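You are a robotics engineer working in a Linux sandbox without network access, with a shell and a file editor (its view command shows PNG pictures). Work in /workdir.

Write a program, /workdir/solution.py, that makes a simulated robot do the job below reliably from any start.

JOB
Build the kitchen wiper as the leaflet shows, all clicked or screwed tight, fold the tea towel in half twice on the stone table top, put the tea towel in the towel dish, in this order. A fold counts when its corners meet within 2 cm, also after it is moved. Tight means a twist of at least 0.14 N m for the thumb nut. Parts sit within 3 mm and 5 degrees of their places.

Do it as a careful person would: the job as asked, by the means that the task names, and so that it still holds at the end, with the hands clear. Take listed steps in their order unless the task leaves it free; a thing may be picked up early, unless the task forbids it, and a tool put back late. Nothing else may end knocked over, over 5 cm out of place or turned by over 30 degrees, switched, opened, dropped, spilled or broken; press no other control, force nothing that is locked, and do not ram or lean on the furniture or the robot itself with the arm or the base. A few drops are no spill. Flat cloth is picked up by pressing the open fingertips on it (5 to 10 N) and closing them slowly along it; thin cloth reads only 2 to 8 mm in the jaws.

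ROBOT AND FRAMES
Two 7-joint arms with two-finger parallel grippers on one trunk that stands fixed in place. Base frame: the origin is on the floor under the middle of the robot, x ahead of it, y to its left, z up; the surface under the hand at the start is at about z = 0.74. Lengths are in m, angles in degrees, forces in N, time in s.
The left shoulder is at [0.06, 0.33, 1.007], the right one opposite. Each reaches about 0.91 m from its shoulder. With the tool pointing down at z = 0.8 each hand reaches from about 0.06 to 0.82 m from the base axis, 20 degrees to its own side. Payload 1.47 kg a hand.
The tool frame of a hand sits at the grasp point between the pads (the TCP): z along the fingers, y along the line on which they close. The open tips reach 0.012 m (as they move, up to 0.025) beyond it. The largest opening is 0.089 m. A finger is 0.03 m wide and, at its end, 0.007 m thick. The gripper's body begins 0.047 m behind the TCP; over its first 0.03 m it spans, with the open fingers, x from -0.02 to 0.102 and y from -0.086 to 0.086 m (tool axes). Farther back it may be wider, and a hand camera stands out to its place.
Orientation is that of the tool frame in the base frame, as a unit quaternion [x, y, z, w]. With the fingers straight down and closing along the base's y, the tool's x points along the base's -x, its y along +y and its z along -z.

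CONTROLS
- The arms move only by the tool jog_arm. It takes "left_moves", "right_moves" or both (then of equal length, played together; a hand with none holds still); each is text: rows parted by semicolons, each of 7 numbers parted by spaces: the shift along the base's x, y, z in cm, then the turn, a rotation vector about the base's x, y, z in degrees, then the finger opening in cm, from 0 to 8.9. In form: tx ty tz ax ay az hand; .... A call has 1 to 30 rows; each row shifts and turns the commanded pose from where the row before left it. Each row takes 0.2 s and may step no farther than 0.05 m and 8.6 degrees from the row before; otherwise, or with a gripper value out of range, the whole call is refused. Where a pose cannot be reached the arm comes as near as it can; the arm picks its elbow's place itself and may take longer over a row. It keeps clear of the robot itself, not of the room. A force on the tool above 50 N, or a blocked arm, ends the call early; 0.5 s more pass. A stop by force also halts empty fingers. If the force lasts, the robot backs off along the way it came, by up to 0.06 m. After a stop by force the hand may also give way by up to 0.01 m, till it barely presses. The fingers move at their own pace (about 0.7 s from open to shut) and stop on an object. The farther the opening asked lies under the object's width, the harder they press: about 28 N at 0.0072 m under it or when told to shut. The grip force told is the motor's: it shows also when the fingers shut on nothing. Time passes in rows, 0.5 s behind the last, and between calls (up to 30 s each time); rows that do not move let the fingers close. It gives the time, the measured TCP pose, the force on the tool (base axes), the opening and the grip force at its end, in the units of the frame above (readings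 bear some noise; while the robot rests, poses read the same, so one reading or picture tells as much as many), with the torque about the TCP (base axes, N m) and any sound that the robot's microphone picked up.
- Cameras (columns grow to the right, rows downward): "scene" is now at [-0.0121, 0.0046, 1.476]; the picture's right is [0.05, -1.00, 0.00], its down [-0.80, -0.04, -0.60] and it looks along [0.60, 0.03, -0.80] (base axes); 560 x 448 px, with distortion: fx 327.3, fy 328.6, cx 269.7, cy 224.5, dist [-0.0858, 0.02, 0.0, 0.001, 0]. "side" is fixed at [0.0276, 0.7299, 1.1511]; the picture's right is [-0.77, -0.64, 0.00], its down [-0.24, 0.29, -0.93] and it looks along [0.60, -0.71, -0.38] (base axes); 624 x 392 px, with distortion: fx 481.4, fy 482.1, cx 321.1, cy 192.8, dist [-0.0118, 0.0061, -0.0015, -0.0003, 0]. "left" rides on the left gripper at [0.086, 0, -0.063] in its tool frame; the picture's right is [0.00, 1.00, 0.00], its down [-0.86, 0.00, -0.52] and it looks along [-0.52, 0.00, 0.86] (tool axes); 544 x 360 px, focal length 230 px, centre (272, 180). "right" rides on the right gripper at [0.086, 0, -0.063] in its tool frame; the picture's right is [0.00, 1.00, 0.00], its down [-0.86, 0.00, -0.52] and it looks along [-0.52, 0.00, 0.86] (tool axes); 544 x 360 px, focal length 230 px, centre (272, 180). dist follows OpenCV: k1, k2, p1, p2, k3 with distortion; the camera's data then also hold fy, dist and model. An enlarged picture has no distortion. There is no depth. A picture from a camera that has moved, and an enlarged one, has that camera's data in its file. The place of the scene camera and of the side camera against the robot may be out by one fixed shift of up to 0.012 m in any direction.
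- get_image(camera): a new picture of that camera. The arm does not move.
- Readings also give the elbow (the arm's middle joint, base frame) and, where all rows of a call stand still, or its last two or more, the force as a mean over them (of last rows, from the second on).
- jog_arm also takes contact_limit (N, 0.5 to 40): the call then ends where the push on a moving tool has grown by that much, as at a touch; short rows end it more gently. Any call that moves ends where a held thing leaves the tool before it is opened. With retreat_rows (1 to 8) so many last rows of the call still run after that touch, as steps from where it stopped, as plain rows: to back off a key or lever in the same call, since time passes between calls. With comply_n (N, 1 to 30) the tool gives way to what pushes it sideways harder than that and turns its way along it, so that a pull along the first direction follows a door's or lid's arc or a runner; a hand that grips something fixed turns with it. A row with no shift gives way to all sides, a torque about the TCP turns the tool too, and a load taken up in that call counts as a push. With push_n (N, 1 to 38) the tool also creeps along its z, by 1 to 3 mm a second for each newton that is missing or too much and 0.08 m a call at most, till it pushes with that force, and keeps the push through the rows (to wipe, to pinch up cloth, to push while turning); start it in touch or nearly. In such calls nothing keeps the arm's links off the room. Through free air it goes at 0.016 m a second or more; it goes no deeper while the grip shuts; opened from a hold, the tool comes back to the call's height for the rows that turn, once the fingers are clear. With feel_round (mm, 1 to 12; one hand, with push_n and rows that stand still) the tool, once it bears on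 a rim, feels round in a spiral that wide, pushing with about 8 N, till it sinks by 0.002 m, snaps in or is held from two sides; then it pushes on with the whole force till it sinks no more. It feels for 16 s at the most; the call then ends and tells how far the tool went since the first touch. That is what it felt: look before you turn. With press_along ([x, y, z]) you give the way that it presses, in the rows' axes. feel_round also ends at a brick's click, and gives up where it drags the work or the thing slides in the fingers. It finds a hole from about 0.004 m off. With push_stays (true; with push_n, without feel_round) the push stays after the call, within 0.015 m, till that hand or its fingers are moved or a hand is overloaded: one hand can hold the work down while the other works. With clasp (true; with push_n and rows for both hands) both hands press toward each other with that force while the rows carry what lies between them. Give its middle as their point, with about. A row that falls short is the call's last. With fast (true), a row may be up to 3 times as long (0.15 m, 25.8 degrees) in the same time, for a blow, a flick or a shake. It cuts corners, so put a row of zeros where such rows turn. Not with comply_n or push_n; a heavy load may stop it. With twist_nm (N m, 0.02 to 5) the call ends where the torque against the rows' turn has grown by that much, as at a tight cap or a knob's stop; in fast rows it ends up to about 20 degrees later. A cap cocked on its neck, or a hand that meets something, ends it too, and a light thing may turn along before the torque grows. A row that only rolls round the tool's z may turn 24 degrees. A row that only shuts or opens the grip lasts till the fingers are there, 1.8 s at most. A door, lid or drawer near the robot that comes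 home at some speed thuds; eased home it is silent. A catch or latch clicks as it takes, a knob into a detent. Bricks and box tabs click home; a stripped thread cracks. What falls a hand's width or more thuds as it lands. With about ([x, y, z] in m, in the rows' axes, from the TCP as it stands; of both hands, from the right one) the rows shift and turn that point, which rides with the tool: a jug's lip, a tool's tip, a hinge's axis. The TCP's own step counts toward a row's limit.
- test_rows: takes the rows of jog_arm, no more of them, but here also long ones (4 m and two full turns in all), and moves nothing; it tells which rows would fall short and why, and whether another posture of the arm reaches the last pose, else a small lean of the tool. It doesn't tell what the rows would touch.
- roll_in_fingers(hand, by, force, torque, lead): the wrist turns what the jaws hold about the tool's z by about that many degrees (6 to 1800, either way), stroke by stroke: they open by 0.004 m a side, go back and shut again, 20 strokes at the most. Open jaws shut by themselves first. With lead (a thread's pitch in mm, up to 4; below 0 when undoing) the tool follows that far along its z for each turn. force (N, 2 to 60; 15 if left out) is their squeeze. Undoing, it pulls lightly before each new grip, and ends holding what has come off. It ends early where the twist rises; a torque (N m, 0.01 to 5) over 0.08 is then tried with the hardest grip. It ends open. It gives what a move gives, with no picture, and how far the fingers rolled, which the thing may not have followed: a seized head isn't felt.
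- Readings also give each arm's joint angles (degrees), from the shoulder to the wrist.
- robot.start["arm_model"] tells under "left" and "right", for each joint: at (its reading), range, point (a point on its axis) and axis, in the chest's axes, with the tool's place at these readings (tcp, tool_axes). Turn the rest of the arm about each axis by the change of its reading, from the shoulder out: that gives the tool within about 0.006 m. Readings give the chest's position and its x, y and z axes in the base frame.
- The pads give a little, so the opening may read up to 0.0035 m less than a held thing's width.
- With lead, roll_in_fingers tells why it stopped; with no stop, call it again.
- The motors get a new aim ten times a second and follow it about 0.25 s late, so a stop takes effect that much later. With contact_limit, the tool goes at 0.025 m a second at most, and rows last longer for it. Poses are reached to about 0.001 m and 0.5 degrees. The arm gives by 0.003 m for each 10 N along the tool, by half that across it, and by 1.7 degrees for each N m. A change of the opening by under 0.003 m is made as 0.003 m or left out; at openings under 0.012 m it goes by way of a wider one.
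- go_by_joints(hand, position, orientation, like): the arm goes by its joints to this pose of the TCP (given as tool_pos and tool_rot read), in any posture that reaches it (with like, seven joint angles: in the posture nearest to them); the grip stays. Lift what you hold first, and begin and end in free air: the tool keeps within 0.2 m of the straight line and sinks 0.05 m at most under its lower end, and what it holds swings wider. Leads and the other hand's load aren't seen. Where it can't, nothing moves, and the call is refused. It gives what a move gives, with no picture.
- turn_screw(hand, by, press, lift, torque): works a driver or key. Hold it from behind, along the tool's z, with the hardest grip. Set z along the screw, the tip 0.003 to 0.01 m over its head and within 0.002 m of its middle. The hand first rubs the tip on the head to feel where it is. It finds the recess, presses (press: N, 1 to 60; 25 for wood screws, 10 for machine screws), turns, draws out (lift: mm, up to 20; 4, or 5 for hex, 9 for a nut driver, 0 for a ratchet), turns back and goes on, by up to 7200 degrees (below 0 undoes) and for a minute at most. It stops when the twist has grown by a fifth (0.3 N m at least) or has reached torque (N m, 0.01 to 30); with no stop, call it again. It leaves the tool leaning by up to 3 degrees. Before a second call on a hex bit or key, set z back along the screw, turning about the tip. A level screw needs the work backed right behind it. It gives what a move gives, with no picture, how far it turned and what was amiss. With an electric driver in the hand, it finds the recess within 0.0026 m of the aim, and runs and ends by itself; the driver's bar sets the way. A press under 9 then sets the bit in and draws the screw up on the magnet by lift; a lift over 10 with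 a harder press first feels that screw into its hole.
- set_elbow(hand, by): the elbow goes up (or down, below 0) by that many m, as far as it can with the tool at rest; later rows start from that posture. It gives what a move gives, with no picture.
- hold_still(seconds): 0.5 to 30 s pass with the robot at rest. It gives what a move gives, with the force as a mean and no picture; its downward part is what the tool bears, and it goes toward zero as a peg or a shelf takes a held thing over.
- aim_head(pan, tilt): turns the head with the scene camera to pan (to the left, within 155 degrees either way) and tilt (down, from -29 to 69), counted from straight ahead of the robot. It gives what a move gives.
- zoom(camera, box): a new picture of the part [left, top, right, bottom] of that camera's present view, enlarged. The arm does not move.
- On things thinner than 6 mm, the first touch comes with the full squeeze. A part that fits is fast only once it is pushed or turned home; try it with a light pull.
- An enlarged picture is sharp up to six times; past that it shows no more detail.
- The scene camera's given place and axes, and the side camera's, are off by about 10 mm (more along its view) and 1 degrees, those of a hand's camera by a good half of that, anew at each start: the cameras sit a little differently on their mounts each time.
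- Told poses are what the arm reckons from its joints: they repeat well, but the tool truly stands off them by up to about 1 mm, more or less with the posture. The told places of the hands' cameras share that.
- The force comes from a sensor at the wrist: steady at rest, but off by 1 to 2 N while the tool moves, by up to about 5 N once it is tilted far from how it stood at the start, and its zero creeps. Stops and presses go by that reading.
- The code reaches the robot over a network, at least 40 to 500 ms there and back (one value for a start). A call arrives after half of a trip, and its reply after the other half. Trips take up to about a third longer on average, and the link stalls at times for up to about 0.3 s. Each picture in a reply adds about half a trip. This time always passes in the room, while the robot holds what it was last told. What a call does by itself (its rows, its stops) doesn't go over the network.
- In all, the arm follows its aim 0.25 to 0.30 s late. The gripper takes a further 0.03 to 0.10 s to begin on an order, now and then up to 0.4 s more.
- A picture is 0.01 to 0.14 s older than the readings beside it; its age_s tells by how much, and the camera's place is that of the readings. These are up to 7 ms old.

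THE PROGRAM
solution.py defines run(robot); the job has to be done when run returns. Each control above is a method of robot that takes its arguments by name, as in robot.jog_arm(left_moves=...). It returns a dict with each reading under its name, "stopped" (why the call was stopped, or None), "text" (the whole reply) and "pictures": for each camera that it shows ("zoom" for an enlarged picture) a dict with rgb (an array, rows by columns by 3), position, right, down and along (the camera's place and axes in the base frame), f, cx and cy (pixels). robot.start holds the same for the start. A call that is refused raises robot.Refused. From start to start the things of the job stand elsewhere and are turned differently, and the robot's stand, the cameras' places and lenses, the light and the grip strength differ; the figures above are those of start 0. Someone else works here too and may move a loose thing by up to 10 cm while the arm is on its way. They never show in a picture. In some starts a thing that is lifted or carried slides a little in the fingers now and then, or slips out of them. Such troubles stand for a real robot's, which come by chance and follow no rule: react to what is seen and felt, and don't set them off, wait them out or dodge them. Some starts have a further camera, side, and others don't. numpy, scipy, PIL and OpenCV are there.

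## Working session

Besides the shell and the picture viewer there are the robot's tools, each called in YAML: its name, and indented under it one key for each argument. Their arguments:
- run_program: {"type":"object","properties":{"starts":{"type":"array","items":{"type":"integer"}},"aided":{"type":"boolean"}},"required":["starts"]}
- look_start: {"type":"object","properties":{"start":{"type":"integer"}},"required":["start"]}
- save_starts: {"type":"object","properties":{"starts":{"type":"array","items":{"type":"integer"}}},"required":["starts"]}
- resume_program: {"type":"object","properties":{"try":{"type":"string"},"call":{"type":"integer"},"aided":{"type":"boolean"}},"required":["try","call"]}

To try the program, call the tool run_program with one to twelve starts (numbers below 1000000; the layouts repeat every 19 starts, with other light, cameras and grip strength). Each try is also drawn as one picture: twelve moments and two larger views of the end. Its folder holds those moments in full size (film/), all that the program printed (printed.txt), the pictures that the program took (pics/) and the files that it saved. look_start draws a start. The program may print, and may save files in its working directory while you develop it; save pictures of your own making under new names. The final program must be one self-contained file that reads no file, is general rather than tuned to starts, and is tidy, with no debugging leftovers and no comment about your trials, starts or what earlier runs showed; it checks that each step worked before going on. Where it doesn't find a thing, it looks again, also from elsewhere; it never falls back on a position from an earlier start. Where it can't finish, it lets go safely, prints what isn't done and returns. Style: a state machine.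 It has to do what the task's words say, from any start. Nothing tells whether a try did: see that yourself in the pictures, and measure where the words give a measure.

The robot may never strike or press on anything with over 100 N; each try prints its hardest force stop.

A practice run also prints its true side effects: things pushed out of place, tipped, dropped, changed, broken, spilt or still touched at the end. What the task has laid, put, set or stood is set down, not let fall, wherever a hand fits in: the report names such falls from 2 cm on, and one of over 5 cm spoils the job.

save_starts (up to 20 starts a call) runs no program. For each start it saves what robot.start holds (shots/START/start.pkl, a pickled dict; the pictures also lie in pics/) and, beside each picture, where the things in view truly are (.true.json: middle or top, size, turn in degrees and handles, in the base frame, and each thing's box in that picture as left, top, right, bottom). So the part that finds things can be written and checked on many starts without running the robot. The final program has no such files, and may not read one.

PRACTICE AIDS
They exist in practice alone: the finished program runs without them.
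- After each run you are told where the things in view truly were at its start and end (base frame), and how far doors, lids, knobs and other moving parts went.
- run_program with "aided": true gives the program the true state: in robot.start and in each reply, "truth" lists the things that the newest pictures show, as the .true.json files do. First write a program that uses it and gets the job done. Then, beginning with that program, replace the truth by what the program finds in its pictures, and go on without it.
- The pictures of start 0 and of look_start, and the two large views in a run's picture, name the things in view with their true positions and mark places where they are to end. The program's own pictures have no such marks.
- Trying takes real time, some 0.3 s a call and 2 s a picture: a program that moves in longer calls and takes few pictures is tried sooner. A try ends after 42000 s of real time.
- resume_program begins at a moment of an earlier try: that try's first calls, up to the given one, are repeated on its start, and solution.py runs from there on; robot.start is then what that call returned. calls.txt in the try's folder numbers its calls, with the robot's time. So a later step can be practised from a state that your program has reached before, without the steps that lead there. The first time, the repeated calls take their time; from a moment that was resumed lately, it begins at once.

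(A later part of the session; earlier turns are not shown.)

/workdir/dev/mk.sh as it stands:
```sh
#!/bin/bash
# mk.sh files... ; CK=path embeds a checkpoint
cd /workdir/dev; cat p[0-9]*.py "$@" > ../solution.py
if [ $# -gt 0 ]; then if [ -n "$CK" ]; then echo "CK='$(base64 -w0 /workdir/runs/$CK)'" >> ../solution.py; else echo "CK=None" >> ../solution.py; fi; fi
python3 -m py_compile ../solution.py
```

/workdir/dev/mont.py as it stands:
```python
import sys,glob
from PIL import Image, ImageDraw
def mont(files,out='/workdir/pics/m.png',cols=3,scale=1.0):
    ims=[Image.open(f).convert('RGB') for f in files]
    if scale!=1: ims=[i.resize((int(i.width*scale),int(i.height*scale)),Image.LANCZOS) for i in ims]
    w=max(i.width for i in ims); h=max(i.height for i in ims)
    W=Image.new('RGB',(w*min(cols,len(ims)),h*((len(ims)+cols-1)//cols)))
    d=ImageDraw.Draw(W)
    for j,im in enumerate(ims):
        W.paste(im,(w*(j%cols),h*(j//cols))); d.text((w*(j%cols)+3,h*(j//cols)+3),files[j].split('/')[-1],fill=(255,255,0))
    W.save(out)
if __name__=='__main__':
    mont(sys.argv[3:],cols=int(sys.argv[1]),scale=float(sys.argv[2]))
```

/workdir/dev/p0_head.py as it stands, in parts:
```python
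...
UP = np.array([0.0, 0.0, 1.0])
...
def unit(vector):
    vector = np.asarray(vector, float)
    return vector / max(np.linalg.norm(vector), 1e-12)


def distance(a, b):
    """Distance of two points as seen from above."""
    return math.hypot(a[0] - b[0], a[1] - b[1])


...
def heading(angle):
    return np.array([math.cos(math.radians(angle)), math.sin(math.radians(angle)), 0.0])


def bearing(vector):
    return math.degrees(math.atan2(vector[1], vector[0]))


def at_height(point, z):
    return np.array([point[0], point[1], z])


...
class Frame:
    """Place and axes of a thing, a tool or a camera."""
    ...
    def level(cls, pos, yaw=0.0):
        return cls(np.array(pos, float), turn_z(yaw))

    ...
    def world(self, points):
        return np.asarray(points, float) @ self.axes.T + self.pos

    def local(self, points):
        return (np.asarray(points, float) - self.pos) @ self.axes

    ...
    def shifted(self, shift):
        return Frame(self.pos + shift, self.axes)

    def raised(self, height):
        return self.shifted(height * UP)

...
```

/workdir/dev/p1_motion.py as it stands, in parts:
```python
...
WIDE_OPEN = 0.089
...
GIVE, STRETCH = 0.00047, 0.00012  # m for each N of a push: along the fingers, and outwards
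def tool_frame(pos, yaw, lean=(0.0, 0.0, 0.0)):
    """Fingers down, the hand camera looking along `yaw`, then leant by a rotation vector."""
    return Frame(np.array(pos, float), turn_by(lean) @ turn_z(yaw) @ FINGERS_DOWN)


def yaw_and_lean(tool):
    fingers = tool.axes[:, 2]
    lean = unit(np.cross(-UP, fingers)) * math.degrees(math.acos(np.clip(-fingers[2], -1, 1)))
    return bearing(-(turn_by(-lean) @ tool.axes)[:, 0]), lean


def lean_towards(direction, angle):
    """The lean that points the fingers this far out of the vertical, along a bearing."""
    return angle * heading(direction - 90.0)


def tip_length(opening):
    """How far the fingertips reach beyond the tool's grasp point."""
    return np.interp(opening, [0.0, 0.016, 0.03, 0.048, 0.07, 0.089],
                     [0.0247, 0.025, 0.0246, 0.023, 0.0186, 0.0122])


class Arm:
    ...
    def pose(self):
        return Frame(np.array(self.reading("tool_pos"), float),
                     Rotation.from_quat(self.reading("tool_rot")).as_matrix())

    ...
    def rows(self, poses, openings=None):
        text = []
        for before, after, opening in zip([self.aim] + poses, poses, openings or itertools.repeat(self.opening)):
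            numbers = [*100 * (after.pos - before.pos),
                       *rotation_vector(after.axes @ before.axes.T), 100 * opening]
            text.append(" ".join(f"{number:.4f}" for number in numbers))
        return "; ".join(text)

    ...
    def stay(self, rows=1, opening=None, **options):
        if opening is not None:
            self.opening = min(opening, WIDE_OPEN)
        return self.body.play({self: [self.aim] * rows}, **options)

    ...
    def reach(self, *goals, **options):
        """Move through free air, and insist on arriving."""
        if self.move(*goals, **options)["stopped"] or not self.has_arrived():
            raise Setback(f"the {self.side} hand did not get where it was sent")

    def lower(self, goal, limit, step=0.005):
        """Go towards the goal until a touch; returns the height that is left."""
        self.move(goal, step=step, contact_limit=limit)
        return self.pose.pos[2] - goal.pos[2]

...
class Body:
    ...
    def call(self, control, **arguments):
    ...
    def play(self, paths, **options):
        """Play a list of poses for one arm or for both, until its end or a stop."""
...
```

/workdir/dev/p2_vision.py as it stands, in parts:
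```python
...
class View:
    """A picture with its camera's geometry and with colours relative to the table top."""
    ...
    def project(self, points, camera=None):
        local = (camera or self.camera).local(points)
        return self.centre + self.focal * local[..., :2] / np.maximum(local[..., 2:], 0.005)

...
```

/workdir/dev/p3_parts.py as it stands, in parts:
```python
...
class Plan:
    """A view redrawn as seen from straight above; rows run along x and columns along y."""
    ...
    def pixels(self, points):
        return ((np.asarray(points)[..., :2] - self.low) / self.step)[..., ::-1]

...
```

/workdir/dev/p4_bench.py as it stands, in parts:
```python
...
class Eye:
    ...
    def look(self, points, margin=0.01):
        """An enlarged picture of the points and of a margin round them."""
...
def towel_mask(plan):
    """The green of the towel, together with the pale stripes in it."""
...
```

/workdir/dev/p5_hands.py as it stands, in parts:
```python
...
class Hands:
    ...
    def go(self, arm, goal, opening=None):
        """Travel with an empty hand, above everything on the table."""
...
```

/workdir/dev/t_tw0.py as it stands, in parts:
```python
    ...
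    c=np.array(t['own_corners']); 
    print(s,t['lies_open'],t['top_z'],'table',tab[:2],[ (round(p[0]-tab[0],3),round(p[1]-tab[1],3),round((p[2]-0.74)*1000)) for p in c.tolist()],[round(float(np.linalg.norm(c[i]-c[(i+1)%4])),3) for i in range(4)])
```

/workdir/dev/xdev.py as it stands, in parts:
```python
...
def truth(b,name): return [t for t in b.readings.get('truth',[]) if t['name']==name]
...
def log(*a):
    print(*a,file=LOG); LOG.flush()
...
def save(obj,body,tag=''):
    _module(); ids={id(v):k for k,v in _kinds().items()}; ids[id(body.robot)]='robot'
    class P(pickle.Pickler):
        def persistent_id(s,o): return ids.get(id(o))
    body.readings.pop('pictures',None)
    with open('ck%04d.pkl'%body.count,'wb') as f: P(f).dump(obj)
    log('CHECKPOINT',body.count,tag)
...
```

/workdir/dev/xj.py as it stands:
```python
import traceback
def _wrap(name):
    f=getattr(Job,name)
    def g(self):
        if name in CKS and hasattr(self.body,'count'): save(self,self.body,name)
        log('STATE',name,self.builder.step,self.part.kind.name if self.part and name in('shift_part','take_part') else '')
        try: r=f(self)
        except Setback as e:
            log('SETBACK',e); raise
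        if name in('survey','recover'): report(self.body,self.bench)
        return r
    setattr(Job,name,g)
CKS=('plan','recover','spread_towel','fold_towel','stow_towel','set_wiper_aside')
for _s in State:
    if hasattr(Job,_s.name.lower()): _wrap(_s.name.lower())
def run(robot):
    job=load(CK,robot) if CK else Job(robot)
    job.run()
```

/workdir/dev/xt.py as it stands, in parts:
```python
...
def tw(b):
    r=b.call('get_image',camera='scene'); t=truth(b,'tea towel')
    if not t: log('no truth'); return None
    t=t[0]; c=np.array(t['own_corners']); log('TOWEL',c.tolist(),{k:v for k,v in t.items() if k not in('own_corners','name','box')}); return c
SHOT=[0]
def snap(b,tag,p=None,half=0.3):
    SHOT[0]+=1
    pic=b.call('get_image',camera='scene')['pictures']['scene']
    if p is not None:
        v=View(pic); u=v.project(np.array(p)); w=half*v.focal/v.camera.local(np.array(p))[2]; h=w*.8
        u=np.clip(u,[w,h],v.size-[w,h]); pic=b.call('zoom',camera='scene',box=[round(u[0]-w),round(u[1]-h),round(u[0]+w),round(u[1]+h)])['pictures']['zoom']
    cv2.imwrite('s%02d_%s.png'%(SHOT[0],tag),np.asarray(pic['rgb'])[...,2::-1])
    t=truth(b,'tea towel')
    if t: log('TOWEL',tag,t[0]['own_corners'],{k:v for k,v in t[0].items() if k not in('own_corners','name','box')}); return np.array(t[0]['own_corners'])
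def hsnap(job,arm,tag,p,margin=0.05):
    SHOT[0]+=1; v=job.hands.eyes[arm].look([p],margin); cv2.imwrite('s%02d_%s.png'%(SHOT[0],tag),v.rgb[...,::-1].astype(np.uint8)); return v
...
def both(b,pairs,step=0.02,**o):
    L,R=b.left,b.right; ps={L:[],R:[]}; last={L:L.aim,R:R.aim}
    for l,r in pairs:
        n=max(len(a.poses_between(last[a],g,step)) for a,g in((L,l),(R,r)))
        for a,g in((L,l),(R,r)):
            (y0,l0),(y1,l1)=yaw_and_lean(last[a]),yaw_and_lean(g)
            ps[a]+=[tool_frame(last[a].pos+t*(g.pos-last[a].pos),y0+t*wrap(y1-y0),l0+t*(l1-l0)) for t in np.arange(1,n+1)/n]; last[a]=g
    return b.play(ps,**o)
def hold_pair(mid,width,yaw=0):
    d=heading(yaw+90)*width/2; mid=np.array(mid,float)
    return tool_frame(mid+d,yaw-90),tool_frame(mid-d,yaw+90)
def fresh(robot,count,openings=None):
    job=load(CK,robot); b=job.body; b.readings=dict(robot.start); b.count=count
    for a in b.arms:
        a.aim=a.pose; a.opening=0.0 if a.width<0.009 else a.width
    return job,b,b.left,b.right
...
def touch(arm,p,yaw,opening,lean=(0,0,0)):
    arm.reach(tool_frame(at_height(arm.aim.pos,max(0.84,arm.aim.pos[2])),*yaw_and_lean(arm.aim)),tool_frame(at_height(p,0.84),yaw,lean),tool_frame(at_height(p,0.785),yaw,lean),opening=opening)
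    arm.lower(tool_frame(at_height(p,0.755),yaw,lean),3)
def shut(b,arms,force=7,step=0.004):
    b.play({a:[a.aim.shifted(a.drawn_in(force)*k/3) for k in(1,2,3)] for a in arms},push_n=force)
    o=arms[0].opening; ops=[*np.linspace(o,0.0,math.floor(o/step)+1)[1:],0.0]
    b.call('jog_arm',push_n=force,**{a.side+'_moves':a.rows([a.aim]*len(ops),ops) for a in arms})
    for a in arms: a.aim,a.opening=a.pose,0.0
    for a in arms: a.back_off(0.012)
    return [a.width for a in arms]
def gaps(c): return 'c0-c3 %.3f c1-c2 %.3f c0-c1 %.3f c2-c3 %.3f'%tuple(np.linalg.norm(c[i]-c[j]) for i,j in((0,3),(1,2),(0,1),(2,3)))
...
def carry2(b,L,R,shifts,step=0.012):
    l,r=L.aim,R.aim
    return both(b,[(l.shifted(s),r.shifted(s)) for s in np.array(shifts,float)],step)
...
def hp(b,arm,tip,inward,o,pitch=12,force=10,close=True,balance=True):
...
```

```bash
cd /workdir/dev; cat >> xt.py <<'EOF'
def top(job,arm,p,tag,half=0.22,yaw=None,z=1.02):
    SHOT[0]+=1; p=at_height(p,0.741)
    if yaw is None: yaw=100 if arm.side=='right' else -100
    job.hands.go(arm,tool_frame(at_height(p-0.06*heading(yaw),z),yaw),WIDE_OPEN)
    v=job.hands.eyes[arm].look([p],half); pl=Plan(v,p-half,p+half,0.742); m=towel_mask(pl)
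    im=np.clip(pl.raw*170,0,255).astype(np.uint8); im[m^ndimage.binary_erosion(m)]=(255,255,0)
    t=truth(job.body,'tea towel'); c=np.array(t[0]['own_corners'])
    for i,q in enumerate(pl.pixels(c)): cv2.circle(im,tuple(q.round().astype(int).tolist()),3,[(255,0,0),(0,255,255),(0,0,255),(255,0,255)][i],-1)
    cv2.imwrite('s%02d_%s.png'%(SHOT[0],tag),im[::-1,::-1,::-1]); log('TOP',tag,c.tolist(),t[0]['lies_open'],t[0]['top_z'],gaps(c))
    return pl,m,c
def edge(pl,m,p,d):
    p=at_height(p,0.741)
    while m[tuple(pl.pixels(p).round().astype(int)[::-1])]: p=p+0.0005*d
    return p
def side(b,tag,p,half=0.2,cam='side'):
    SHOT[0]+=1
    v=View(b.call('get_image',camera=cam)['pictures'][cam]); u=v.project(np.array(p)); w=min(half*v.focal/v.camera.local(np.array(p))[2],v.size[1]/1.6-1); h=w*.8
    u=np.clip(u,[w,h],v.size-[w,h]); pic=b.call('zoom',camera=cam,box=[round(u[0]-w),round(u[1]-h),round(u[0]+w),round(u[1]+h)])['pictures']['zoom']
    cv2.imwrite('s%02d_%s.png'%(SHOT[0],tag),np.asarray(pic['rgb'])[...,2::-1]); c=np.array(truth(b,'tea towel')[0]['own_corners']); log('SIDE',tag,c.tolist(),gaps(c)); return c
def stretch(b,L,R,limit=1.5,most=0.02):
    d=unit(at_height(L.aim.pos-R.aim.pos,0)); b.play({L:[L.aim]*2,R:[R.aim]*2})
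    both(b,[(L.aim.shifted(most*d),R.aim.shifted(-most*d))],step=0.002,contact_limit=limit)
    log('RESULT stretched',distance(L.pose.pos,R.pose.pos),L.force,R.force)
EOF
cat > xe.py <<'EOF'
def run(robot):
    job,b,L,R=fresh(robot,535)
    c=snap(b,'flat',(0.5,0,0.74))
    n=(c[0]+c[1])/2; f=(c[2]+c[3])/2; along=unit(at_height(f-n,0)); yaw=bearing(along)
    pl=n+0.025*along; pr=f-0.025*along
    touch(L,pl,yaw+180,0.035); touch(R,pr,yaw+180,0.035); log(shut(b,[L,R]))
    w=distance(pl,pr); m=(pl+pr)/2
    def pair(m,w,y): l,r=hold_pair(m,w,y); return l@Frame.level([0,0,0],180),r
    both(b,[pair(at_height(m,0.915),w,yaw+90)]); stretch(b,L,R); w=distance(L.aim.pos,R.aim.pos)
    both(b,[pair(at_height([0.52,-0.05],0.915),w,y) for y in np.linspace(yaw+90,0,3)[1:]]); b.play({L:[L.aim]*4,R:[R.aim]*4}); side(b,'up',(0.5,0,0.84),0.25,'scene')
    both(b,[pair([0.40,-0.05,0.795],w,0),pair([0.365,-0.05,0.772],w,0)],step=0.012)
    L.opening=R.opening=0.035; b.play({L:[L.aim]*2,R:[R.aim]*2}); carry2(b,L,R,[[0,0,0.08]])
    pl,m,c=top(job,R,(0.43,-0.05),'fold1'); save(job,b,'fold1')
    along=unit(at_height(c[2]+c[3]-c[0]-c[1],0)); inward=np.array([-along[1],along[0],0]); inward*=np.sign(inward[0])
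    crease=edge(pl,m,c.mean(axis=0)-0.05*inward,-inward); log('RESULT crease',crease)
    hp(b,R,crease+0.006*inward,inward,0.05); hsnap(job,R,'pinchR',R.pose.pos-0.03*UP+0.05*inward,0.1); side(b,'pinched',(0.42,-0.05,0.74))
    R.reach(R.aim.raised(0.03),step=0.01); side(b,'up3',(0.42,-0.05,0.74)); save(job,b,'up3')
    R.reach(R.aim.raised(0.2),step=0.015); side(b,'up',(0.42,-0.05,0.84))
EOF
CK=026_start6/ck0470.pkl ./mk.sh xdev.py xj.py xt.py xe.py; sed -n 530,537p ../runs/041_start6/calls.txt | cut -c1-100
```

```text
530 836.3 s jog_arm
531 837.9 s jog_arm
532 844.6 s jog_arm
533 845.9 s jog_arm
534 846.1 s get_image
535 846.3 s zoom
536 851.5 s jog_arm
537 853.3 s jog_arm
```

resume_program:
  try: "041_start6"
  call: 535
  aided: true

```text
start 6: the program ran to its end; ended at 926 s after 43 calls; force stops 0; side effects: green towel is still touched; picture: runs/043_start6/film.png
truly, at the start (base frame, m): wiper head middle [0.381, 0.098, 0.757], turned 94.0 degrees; rubber strip middle [0.311, 0.15, 0.746], turned -90.0 degrees; clamp bar middle [0.536, 0.048, 0.744], turned 89.0 degrees; wiper handle middle [0.462, 0.379, 0.754], turned -92.0 degrees; black button middle [0.578, 0.269, 0.745], turned -177.0 degrees; black button middle [0.315, 0.471, 0.745], turned 37.0 degrees; black button middle [0.312, 0.308, 0.745], turned 93.0 degrees; black button middle [0.659, 0.348, 0.745], turned -73.0 degrees; thumb nut middle [0.661, 0.491, 0.746], turned 47.0 degrees; thumb nut middle [0.298, 0.386, 0.746], turned -62.0 degrees; grip pad middle [0.251, 0.221, 0.745], turned -22.0 degrees; grip pad middle [0.521, 0.232, 0.745], turned 87.0 degrees; hanging eyelet middle [0.622, 0.299, 0.749], turned 33.0 degrees; tea towel middle [0.495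, -0.135, 0.755], its own corners [[0.447, -0.034, 0.741], [0.415, -0.105, 0.741], [0.559, -0.286, 0.741], [0.616, -0.106, 0.741]], 41% lying open; stone table top top [0.59, 0.0, 0.74], turned -90.0 degrees; towel dish top [0.483, -0.445, 0.744], turned -84.0 degrees
truly, at the end (base frame, m): wiper head middle [0.377, 0.402, 0.757], turned 179.0 degrees; rubber strip middle [0.377, 0.398, 0.753], turned -1.0 degrees; clamp bar middle [0.377, 0.402, 0.755], turned 179.0 degrees; wiper handle middle [0.378, 0.495, 0.755], turned 0.0 degrees; black button middle [0.445, 0.4, 0.765], turned -128.0 degrees; black button middle [0.485, 0.399, 0.765], turned 45.0 degrees; black button middle [0.309, 0.403, 0.765], turned 159.0 degrees; black button middle [0.269, 0.404, 0.765], turned -45.0 degrees; thumb nut middle [0.401, 0.401, 0.77], turned 77.0 degrees; thumb nut middle [0.353, 0.402, 0.77], turned -17.0 degrees; grip pad middle [0.379, 0.539, 0.769], turned 68.0 degrees; grip pad middle [0.378, 0.503, 0.769], turned 156.0 degrees; hanging eyelet middle [0.379, 0.587, 0.756], turned 102.0 degrees; tea towel middle [0.406, -0.053, 0.901], its own corners [[0.442, -0.062, 0.808], [0.431, -0.064, 0.804], [0.439, -0.081, 0.807], [0.449, -0.086, 0.817]], 8% lying open; stone table top top [0.59, 0.0, 0.74], turned -90.0 degrees; towel dish top [0.483, -0.445, 0.744], turned -84.0 degrees
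```

```bash
cd /workdir/dev; cat > res.sh <<'EOF'
#!/bin/bash
# res.sh run : short log + montage
cd /workdir/runs/$1; grep -e RESULT -e TOP -e SIDE -e CHECK -e reach -e "left the" log.txt | cut -c1-${2:-220}; tail -3 printed.txt | cut -c1-200; cd /workdir/dev; python3 mont.py ${3:-3} ${4:-0.9} ../runs/$1/s[0-9]*.png
EOF
./res.sh 043_start6 220 4 0.8
```

```text
550 t881.9 jog_ l 11 {'contact_limit': 1.5} [0.3642 0.0495 0.9149] y174.8 l0.1 F [ 2.  -0.1 -0.6] Tz 0.0 g 0.0027 8.0 right hand out of reach, approached as far as the arm can: row 4 (row 4: the arm is stretched; short b
550 t881.9 jog_ r 11 {'contact_limit': 1.5} [0.6723 0.0236 0.9147] y175.3 l0.3 F [-1.4  0.2 -0.1] Tz 0.0 g 0.0024 28.5 right hand out of reach, approached as far as the arm can: row 4 (row 4: the arm is stretched; short 
RESULT stretched 0.30918670734687154 [ 2.  -0.1 -0.6] [-1.4  0.2 -0.1]
SIDE up [[0.524, 0.129, 0.777], [0.51, 0.124, 0.779], [0.538, -0.231, 0.79], [0.539, -0.224, 0.781]] c0-c3 0.353 c1-c2 0.356 c0-c1 0.015 c2-c3 0.011
TOP fold1 [[0.474, 0.128, 0.743], [0.47, 0.123, 0.741], [0.481, -0.224, 0.742], [0.488, -0.216, 0.743]] 0.5 0.756 c0-c3 0.344 c1-c2 0.347 c0-c1 0.007 c2-c3 0.011
CHECKPOINT 560 fold1
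RESULT crease [ 0.3543 -0.0517  0.741 ]
RESULT bal 0 -0.48 [ 0.361  -0.0515  0.7416]
RESULT bal -0.34 -0.24 [ 0.3607 -0.0511  0.7418]
RESULT width 0.0043
SIDE pinched [[0.45, 0.124, 0.743], [0.447, 0.119, 0.741], [0.446, -0.221, 0.743], [0.455, -0.214, 0.743]] c0-c3 0.338 c1-c2 0.340 c0-c1 0.006 c2-c3 0.011
SIDE up3 [[0.452, 0.114, 0.743], [0.449, 0.109, 0.741], [0.445, -0.211, 0.743], [0.454, -0.204, 0.743]] c0-c3 0.318 c1-c2 0.320 c0-c1 0.006 c2-c3 0.011
CHECKPOINT 575 up3
SIDE up [[0.44, -0.063, 0.808], [0.43, -0.063, 0.804], [0.438, -0.08, 0.807], [0.448, -0.085, 0.817]] c0-c3 0.025 c1-c2 0.019 c0-c1 0.011 c2-c3 0.015
```

View /workdir/pics/m.png

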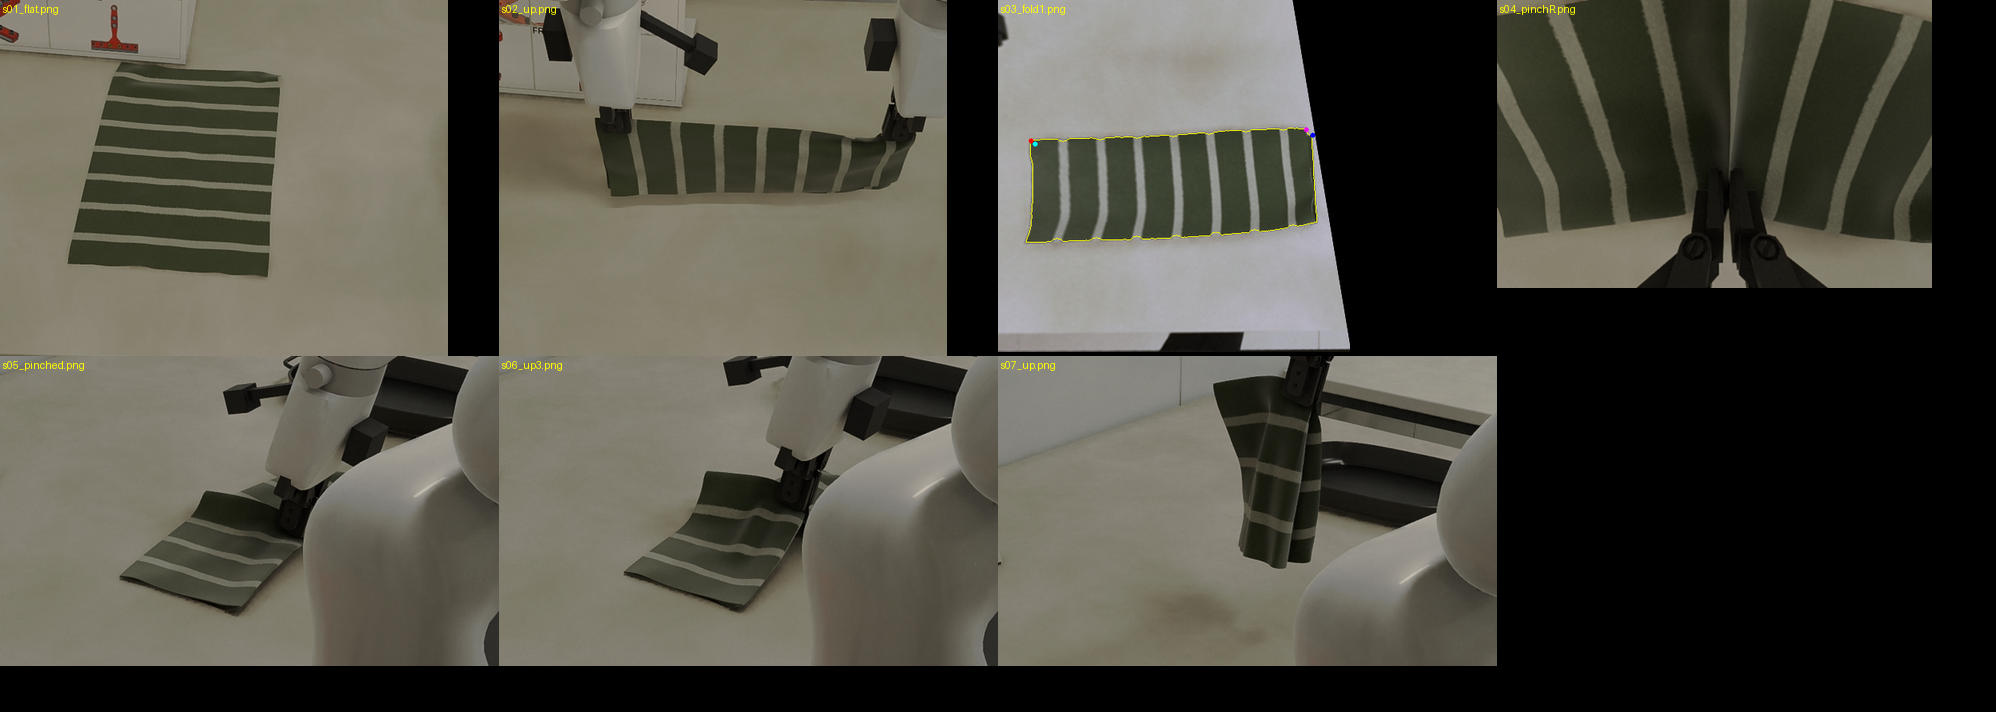

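```bash
cd /workdir/dev; cat > xe.py <<'EOF'
def run(robot):
    job,b,L,R=fresh(robot,575)
    yaw,lean=yaw_and_lean(R.aim); inward=heading(yaw+180)
    R.reach(R.aim.raised(-0.03),step=0.01); R.stay(2,opening=0.05); side(b,'free',(0.42,-0.05,0.74))
    p=at_height(R.pose.world([-0.015,0,0.024]),0)+0.057*inward
    R.reach(tool_frame(at_height(p,0.772),yaw),step=0.01); R.lower(tool_frame(at_height(p,0.76),yaw),1.0); log('RESULT touch',R.pose.pos); R.reach(R.aim.raised(0.001))
    ops=[*np.linspace(0.05,0.0,9)[1:],0.0]; z=R.aim.pos[2]-tip_length(0.05)
    b.call('jog_arm',right_moves=R.rows([tool_frame(at_height(p,z+tip_length(o)),yaw) for o in ops],ops)); R.aim=R.pose; R.opening=0.0; log('RESULT width',R.width)
    side(b,'regrip',(0.42,-0.05,0.74))
    R.reach(R.aim.raised(0.21),step=0.015); side(b,'up',(0.42,-0.05,0.84)); save(job,b,'up')
    d=heading(yaw+90); top0=R.aim
    R.reach(top0.shifted(-0.02*UP),top0.shifted(0.15*d-0.18*UP),top0.shifted(0.18*d-0.205*UP),step=0.012); side(b,'down',(0.42,-0.15,0.74),0.2,'scene'); hsnap(job,R,'down',R.pose.pos-0.03*UP-0.08*d,0.1); save(job,b,'down')
    R.reach(top0.shifted(0.03*d-0.04*UP),top0.shifted(0.03*d+0.06*UP),step=0.012); side(b,'up',(0.42,-0.05,0.84))
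    z=R.aim.pos[2]
    R.reach(tool_frame([0.575,-0.455,z],96),step=0.02); R.stay(5); d=heading(186); top0=Frame(at_height(R.aim.pos,top0.pos[2]+0.004),R.aim.axes)
    R.reach(top0.shifted(-0.02*UP),top0.shifted(0.15*d-0.18*UP),top0.shifted(0.175*d-0.2*UP),step=0.012); R.stay(2,opening=0.02); R.reach(R.aim.raised(0.1))
    top(job,R,(0.48,-0.445),'dish',0.18)
EOF
CK=026_start6/ck0470.pkl ./mk.sh xdev.py xj.py xt.py xe.py
```

```text
(no output)
```

resume_program:
  try: "043_start6"
  call: 575
  aided: true

```text
start 6: the program ran to its end; ended at 974 s after 28 calls; force stops 0; side effects: none; picture: runs/044_start6/film.png
truly, at the start (base frame, m): wiper head middle [0.381, 0.098, 0.757], turned 94.0 degrees; rubber strip middle [0.311, 0.15, 0.746], turned -90.0 degrees; clamp bar middle [0.536, 0.048, 0.744], turned 89.0 degrees; wiper handle middle [0.462, 0.379, 0.754], turned -92.0 degrees; black button middle [0.578, 0.269, 0.745], turned -177.0 degrees; black button middle [0.315, 0.471, 0.745], turned 37.0 degrees; black button middle [0.312, 0.308, 0.745], turned 93.0 degrees; black button middle [0.659, 0.348, 0.745], turned -73.0 degrees; thumb nut middle [0.661, 0.491, 0.746], turned 47.0 degrees; thumb nut middle [0.298, 0.386, 0.746], turned -62.0 degrees; grip pad middle [0.251, 0.221, 0.745], turned -22.0 degrees; grip pad middle [0.521, 0.232, 0.745], turned 87.0 degrees; hanging eyelet middle [0.622, 0.299, 0.749], turned 33.0 degrees; tea towel middle [0.495, -0.135, 0.755], its own corners [[0.447, -0.034, 0.741], [0.415, -0.105, 0.741], [0.559, -0.286, 0.741], [0.616, -0.106, 0.741]], 41% lying open; stone table top top [0.59, 0.0, 0.74], turned -90.0 degrees; towel dish top [0.483, -0.445, 0.744], turned -84.0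 degrees
truly, at the end (base frame, m): wiper head middle [0.377, 0.402, 0.757], turned 179.0 degrees; rubber strip middle [0.377, 0.398, 0.753], turned -1.0 degrees; clamp bar middle [0.377, 0.402, 0.755], turned 179.0 degrees; wiper handle middle [0.378, 0.495, 0.755], turned 0.0 degrees; black button middle [0.445, 0.4, 0.765], turned -128.0 degrees; black button middle [0.485, 0.399, 0.765], turned 45.0 degrees; black button middle [0.309, 0.403, 0.765], turned 159.0 degrees; black button middle [0.269, 0.404, 0.765], turned -45.0 degrees; thumb nut middle [0.401, 0.401, 0.77], turned 77.0 degrees; thumb nut middle [0.353, 0.402, 0.77], turned -17.0 degrees; grip pad middle [0.379, 0.539, 0.769], turned 68.0 degrees; grip pad middle [0.378, 0.503, 0.769], turned 156.0 degrees; hanging eyelet middle [0.379, 0.587, 0.756], turned 102.0 degrees; tea towel middle [0.449, -0.459, 0.755], its own corners [[0.552, -0.504, 0.745], [0.547, -0.484, 0.747], [0.537, -0.487, 0.745], [0.522, -0.491, 0.745]], 23% lying open; stone table top top [0.59, 0.0, 0.74], turned -90.0 degrees; towel dish top [0.483, -0.445, 0.744], turned -84.0 degrees
```

```bash
cd /workdir/dev; ./res.sh 044_start6 220 4 0.8
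```

```text
SIDE free [[0.452, 0.119, 0.743], [0.449, 0.114, 0.741], [0.448, -0.221, 0.743], [0.457, -0.214, 0.743]] c0-c3 0.333 c1-c2 0.335 c0-c1 0.006 c2-c3 0.011
RESULT touch [ 0.4167 -0.0491  0.7656]
RESULT width 0.0035
SIDE regrip [[0.453, 0.101, 0.742], [0.45, 0.099, 0.741], [0.449, -0.198, 0.743], [0.458, -0.19, 0.743]] c0-c3 0.291 c1-c2 0.297 c0-c1 0.004 c2-c3 0.012
SIDE up [[0.456, -0.044, 0.803], [0.44, -0.044, 0.799], [0.444, -0.058, 0.801], [0.451, -0.054, 0.808]] c0-c3 0.012 c1-c2 0.015 c0-c1 0.016 c2-c3 0.011
CHECKPOINT 588 up
SIDE down [[0.458, -0.082, 0.741], [0.446, -0.085, 0.742], [0.442, -0.099, 0.741], [0.456, -0.119, 0.741]] c0-c3 0.037 c1-c2 0.015 c0-c1 0.012 c2-c3 0.024
CHECKPOINT 592 down
SIDE up [[0.459, -0.066, 0.864], [0.44, -0.067, 0.861], [0.452, -0.074, 0.861], [0.458, -0.088, 0.871]] c0-c3 0.023 c1-c2 0.014 c0-c1 0.019 c2-c3 0.018
TOP dish [[0.552, -0.504, 0.745], [0.547, -0.484, 0.747], [0.537, -0.487, 0.745], [0.522, -0.491, 0.745]] 0.23 0.795 c0-c3 0.033 c1-c2 0.011 c0-c1 0.021 c2-c3 0.016
```

View /workdir/pics/m.png

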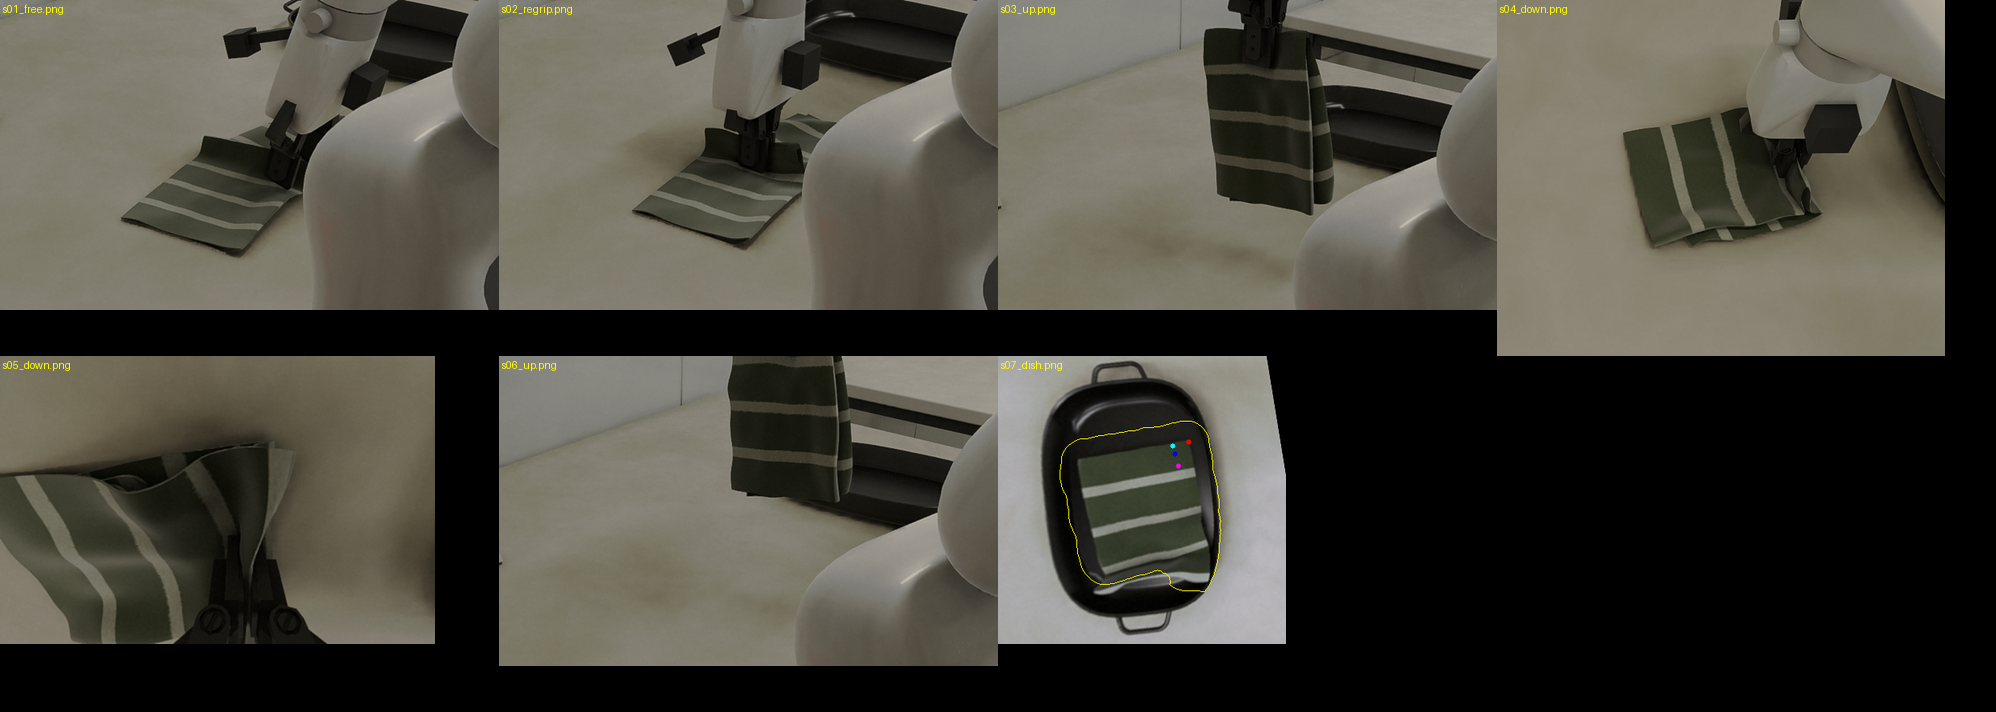

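```bash
cd /workdir/dev; cat >> xt.py <<'EOF'
def rel(b,tag,d,o=None):
    b.call('get_image',camera='scene'); t=truth(b,'tea towel')
    if not t: b.call('get_image',camera='right'); t=truth(b,'tea towel')
    c=np.array(t[0]['own_corners']); e=np.array([-d[1],d[0],0]); m=c-c.mean(axis=0)
    log('RESULT',tag,'along',(m@d*1000).round().astype(int),'across',(m@e*1000).round().astype(int),'z',(c[:,2]*1000-740).round().astype(int),'max',round(1000*spatial.distance.pdist(c).max()),'open',t[0]['lies_open'],'top',t[0]['top_z'], '' if o is None else 'len %.3f'%((o-c.mean(axis=0))@d))
    return c
def laid(tip,yaw,d,lean):
    t=tool_frame([0,0,0],yaw,lean_towards(bearing(-d),lean)); return t.shifted(tip-t.world([0,0,0.0247]))
EOF
cat > xe.py <<'EOF'
def run(robot):
    job,b,L,R=fresh(robot,588)
    yaw,lean=yaw_and_lean(R.aim); d=heading(yaw+90); p0=at_height(R.aim.pos,0.74)-0.06*d
    def go(pts,step=0.012): R.reach(*[laid(p0+s*d+h*UP,yaw,d,ln) for s,h,ln in pts],step=step)
    variants={'drag40':[(0,0.16,0),(0.185,0.008,0)],
              'drag80':[(0,0.16,0),(0.225,0.008,0)],
              'arc':[(0,0.155,0),(0.06,0.135,0),(0.12,0.09,0),(0.16,0.045,0),(0.185,0.008,0)],
              'lean45':[(0,0.16,0),(0.12,0.08,20),(0.2,0.008,45)]}
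    for name,pts in variants.items():
        go([(0,0.2,0)]); R.stay(4); rel(b,'hang',d)
        go(pts); rel(b,name,d,R.pose.world([0,0,0.0247])); hsnap(job,R,name,R.pose.pos-0.03*UP-0.08*d,0.1); side(b,name,at_height(R.pose.pos-0.07*d,0.75),0.13)
        if name!='lean45': go([(pts[-1][0]-0.06,0.12,0),(pts[-1][0]-0.12,0.2,0)])
    R.stay(2,opening=0.016); R.reach(R.aim.shifted(0.04*d+0.03*UP),R.aim.shifted(0.04*d+0.1*UP)); rel(b,'free',d); side(b,'free',at_height(R.pose.pos-0.13*d,0.75),0.13)
    top(job,R,p0+0.13*d,'fold2',0.15); save(job,b,'fold2')
EOF
CK=026_start6/ck0470.pkl ./mk.sh xdev.py xj.py xt.py xe.py
```

```text
(no output)
```

resume_program:
  try: "044_start6"
  call: 588
  aided: true

```text
start 6: the program ran to its end; ended at 1010 s after 43 calls; force stops 0; side effects: none; picture: runs/045_start6/film.png
truly, at the start (base frame, m): wiper head middle [0.381, 0.098, 0.757], turned 94.0 degrees; rubber strip middle [0.311, 0.15, 0.746], turned -90.0 degrees; clamp bar middle [0.536, 0.048, 0.744], turned 89.0 degrees; wiper handle middle [0.462, 0.379, 0.754], turned -92.0 degrees; black button middle [0.578, 0.269, 0.745], turned -177.0 degrees; black button middle [0.315, 0.471, 0.745], turned 37.0 degrees; black button middle [0.312, 0.308, 0.745], turned 93.0 degrees; black button middle [0.659, 0.348, 0.745], turned -73.0 degrees; thumb nut middle [0.661, 0.491, 0.746], turned 47.0 degrees; thumb nut middle [0.298, 0.386, 0.746], turned -62.0 degrees; grip pad middle [0.251, 0.221, 0.745], turned -22.0 degrees; grip pad middle [0.521, 0.232, 0.745], turned 87.0 degrees; hanging eyelet middle [0.622, 0.299, 0.749], turned 33.0 degrees; tea towel middle [0.495, -0.135, 0.755], its own corners [[0.447, -0.034, 0.741],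 [0.415, -0.105, 0.741], [0.559, -0.286, 0.741], [0.616, -0.106, 0.741]], 41% lying open; stone table top top [0.59, 0.0, 0.74], turned -90.0 degrees; towel dish top [0.483, -0.445, 0.744], turned -84.0 degrees
truly, at the end (base frame, m): wiper head middle [0.377, 0.402, 0.757], turned 179.0 degrees; rubber strip middle [0.377, 0.398, 0.753], turned -1.0 degrees; clamp bar middle [0.377, 0.402, 0.755], turned 179.0 degrees; wiper handle middle [0.378, 0.495, 0.755], turned 0.0 degrees; black button middle [0.445, 0.4, 0.765], turned -128.0 degrees; black button middle [0.485, 0.399, 0.765], turned 45.0 degrees; black button middle [0.309, 0.403, 0.765], turned 159.0 degrees; black button middle [0.269, 0.404, 0.765], turned -45.0 degrees; thumb nut middle [0.401, 0.401, 0.77], turned 77.0 degrees; thumb nut middle [0.353, 0.402, 0.77], turned -17.0 degrees; grip pad middle [0.379, 0.539, 0.769], turned 68.0 degrees; grip pad middle [0.378, 0.503, 0.769], turned 156.0 degrees; hanging eyelet middle [0.379, 0.587, 0.756], turned 102.0 degrees; tea towel middle [0.41, -0.135, 0.744], its own corners [[0.456, -0.039, 0.741], [0.438, -0.035, 0.747], [0.443, -0.036, 0.741], [0.45, -0.052, 0.741]], 27% lying open; stone table top top [0.59, 0.0, 0.74], turned -90.0 degrees; towel dish top [0.483, -0.445, 0.744], turned -84.0 degrees
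```

```bash
cd /workdir/dev; ./res.sh 045_start6 220 4 0.7
```

```text
RESULT hang along [-7 -6  8  5] across [ 9 -7 -4  3] z [49 45 47 54] max 19 open 0.07 top 0.98 
RESULT drag40 along [-7 -7 -1 15] across [ 6 -4 -5  3] z [2 4 1 1] max 24 open 0.23 top 0.791 len 0.142
SIDE drag40 [[0.453, -0.024, 0.742], [0.443, -0.024, 0.744], [0.442, -0.03, 0.741], [0.451, -0.046, 0.741]] c0-c3 0.022 c1-c2 0.007 c0-c1 0.010 c2-c3 0.018
RESULT hang along [-7 -8  6  9] across [ 8 -7 -2  1] z [49 46 46 55] max 21 open 0.08 top 0.98 
RESULT drag80 along [-7 -6 -3 16] across [ 9 -8 -5  4] z [ 6 11  1  1] max 27 open 0.23 top 0.791 len 0.141
SIDE drag80 [[0.46, -0.066, 0.746], [0.443, -0.068, 0.751], [0.447, -0.071, 0.741], [0.457, -0.089, 0.741]] c0-c3 0.024 c1-c2 0.011 c0-c1 0.018 c2-c3 0.021
RESULT hang along [-8 -9  8  9] across [ 9 -8 -1  0] z [50 47 47 56] max 22 open 0.08 top 0.981 
RESULT arc along [-6 -7 -3 16] across [10 -7 -5  2] z [2 8 1 1] max 26 open 0.24 top 0.791 len 0.141
SIDE arc [[0.458, -0.026, 0.742], [0.441, -0.026, 0.748], [0.444, -0.03, 0.741], [0.452, -0.049, 0.741]] c0-c3 0.024 c1-c2 0.009 c0-c1 0.018 c2-c3 0.021
RESULT hang along [-6 -9  7  7] across [10 -9 -1 -1] z [49 45 46 55] max 21 open 0.07 top 0.981 
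RESULT lean45 along [-2 -5 -5 12] across [ 9 -9 -4  3] z [1 7 1 1] max 22 open 0.26 top 0.777 len 0.149
SIDE lean45 [[0.456, -0.039, 0.741], [0.438, -0.036, 0.747], [0.443, -0.036, 0.741], [0.451, -0.053, 0.741]] c0-c3 0.015 c1-c2 0.008 c0-c1 0.019 c2-c3 0.019
RESULT free along [-1 -6 -5 12] across [ 9 -8 -4  3] z [1 7 1 1] max 22 open 0.27 top 0.768 
SIDE free [[0.456, -0.039, 0.741], [0.438, -0.035, 0.747], [0.443, -0.036, 0.741], [0.45, -0.052, 0.741]] c0-c3 0.014 c1-c2 0.008 c0-c1 0.019 c2-c3 0.017
TOP fold2 [[0.456, -0.039, 0.741], [0.438, -0.035, 0.747], [0.443, -0.036, 0.741], [0.45, -0.052, 0.741]] 0.27 0.768 c0-c3 0.014 c1-c2 0.008 c0-c1 0.019 c2-c3 0.017
CHECKPOINT 631 fold2
```

View /workdir/pics/m.png

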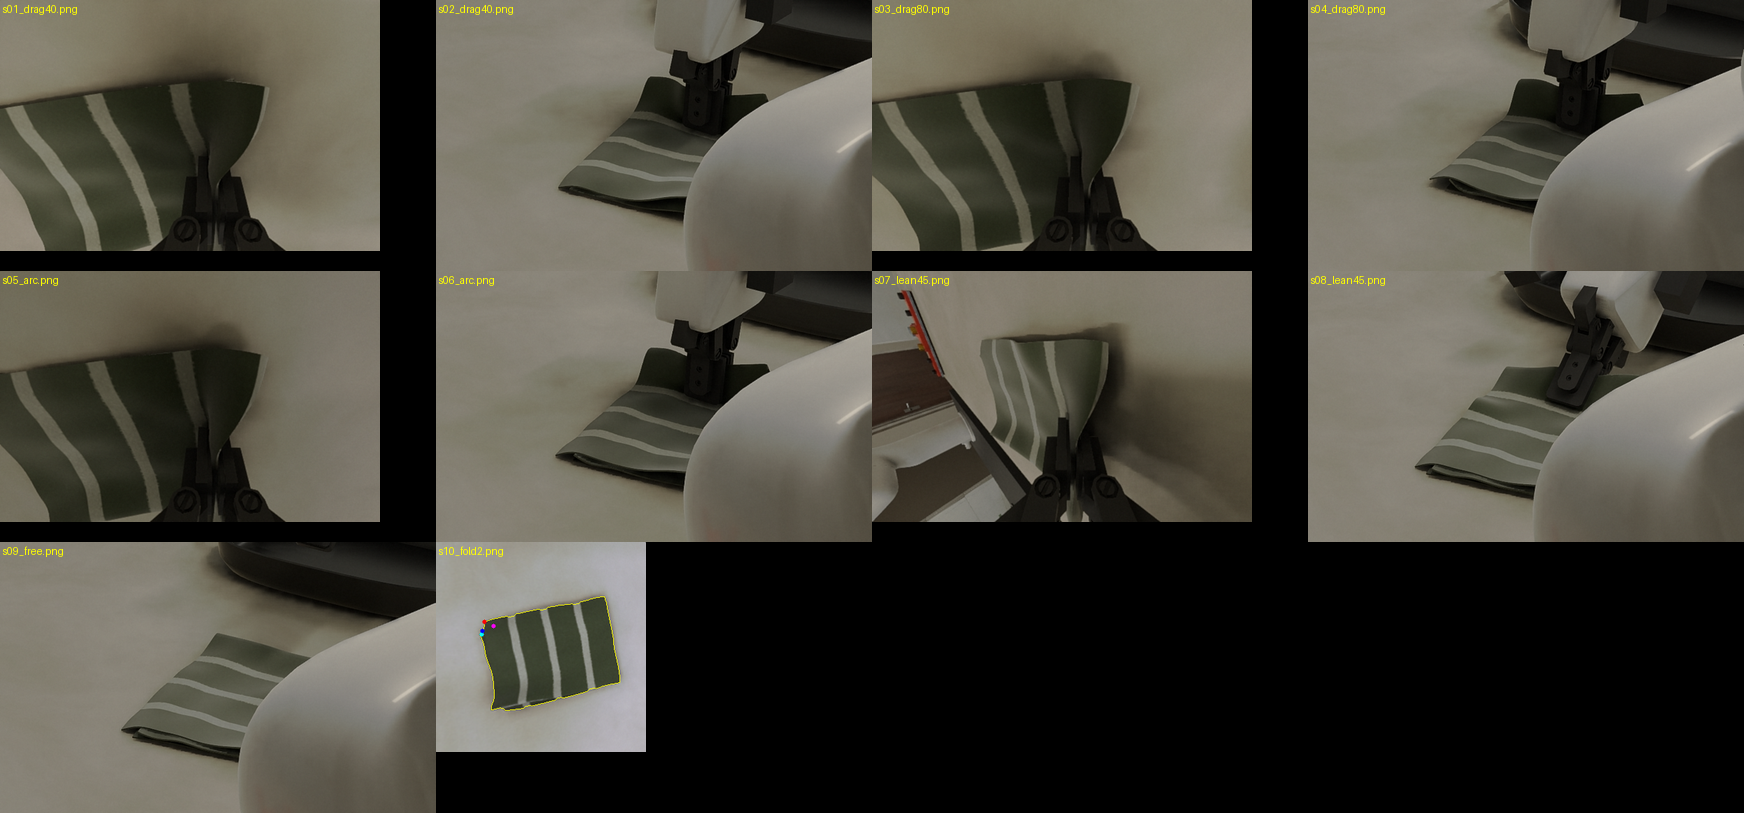

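```bash
cd /workdir/dev
cat t_tw0.py | head -40; ls ../runs/025_start4/pics | head -60 | tr '\n' ' '
```

```text
from lib import *
for s in range(19):
    T=true_things(s); t=[t for t in T if t['name']=='tea towel'][0]; tab=[t for t in T if 'stone' in t['name']][0]['top']
    c=np.array(t['own_corners']); 
    print(s,t['lies_open'],t['top_z'],'table',tab[:2],[ (round(p[0]-tab[0],3),round(p[1]-tab[1],3),round((p[2]-0.74)*1000)) for p in c.tolist()],[round(float(np.linalg.norm(c[i]-c[(i+1)%4])),3) for i in range(4)])
000_left.json 000_left.png 000_right.json 000_right.png 000_scene.json 000_scene.png 000_side.json 000_side.png 005_zoom.json 005_zoom.png 006_zoom.json 006_zoom.png 007_zoom.json 007_zoom.png 010_zoom.json 010_zoom.png 011_zoom.json 011_zoom.png 012_zoom.json 012_zoom.png 014_zoom.json 014_zoom.png 015_zoom.json 015_zoom.png 017_zoom.json 017_zoom.png 020_zoom.json 020_zoom.png 021_zoom.json 021_zoom.png 022_zoom.json 022_zoom.png 025_zoom.json 025_zoom.png 027_zoom.json 027_zoom.png 030_zoom.json 030_zoom.png 032_zoom.json 032_zoom.png 036_zoom.json 036_zoom.png 037_zoom.json 037_zoom.png 038_zoom.json 038_zoom.png 041_zoom.json 041_zoom.png 042_zoom.json 042_zoom.png 043_zoom.json 043_zoom.png 045_zoom.json 045_zoom.png 046_zoom.json 046_zoom.png 047_zoom.json 047_zoom.png 052_zoom.json 052_zoom.png 
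```

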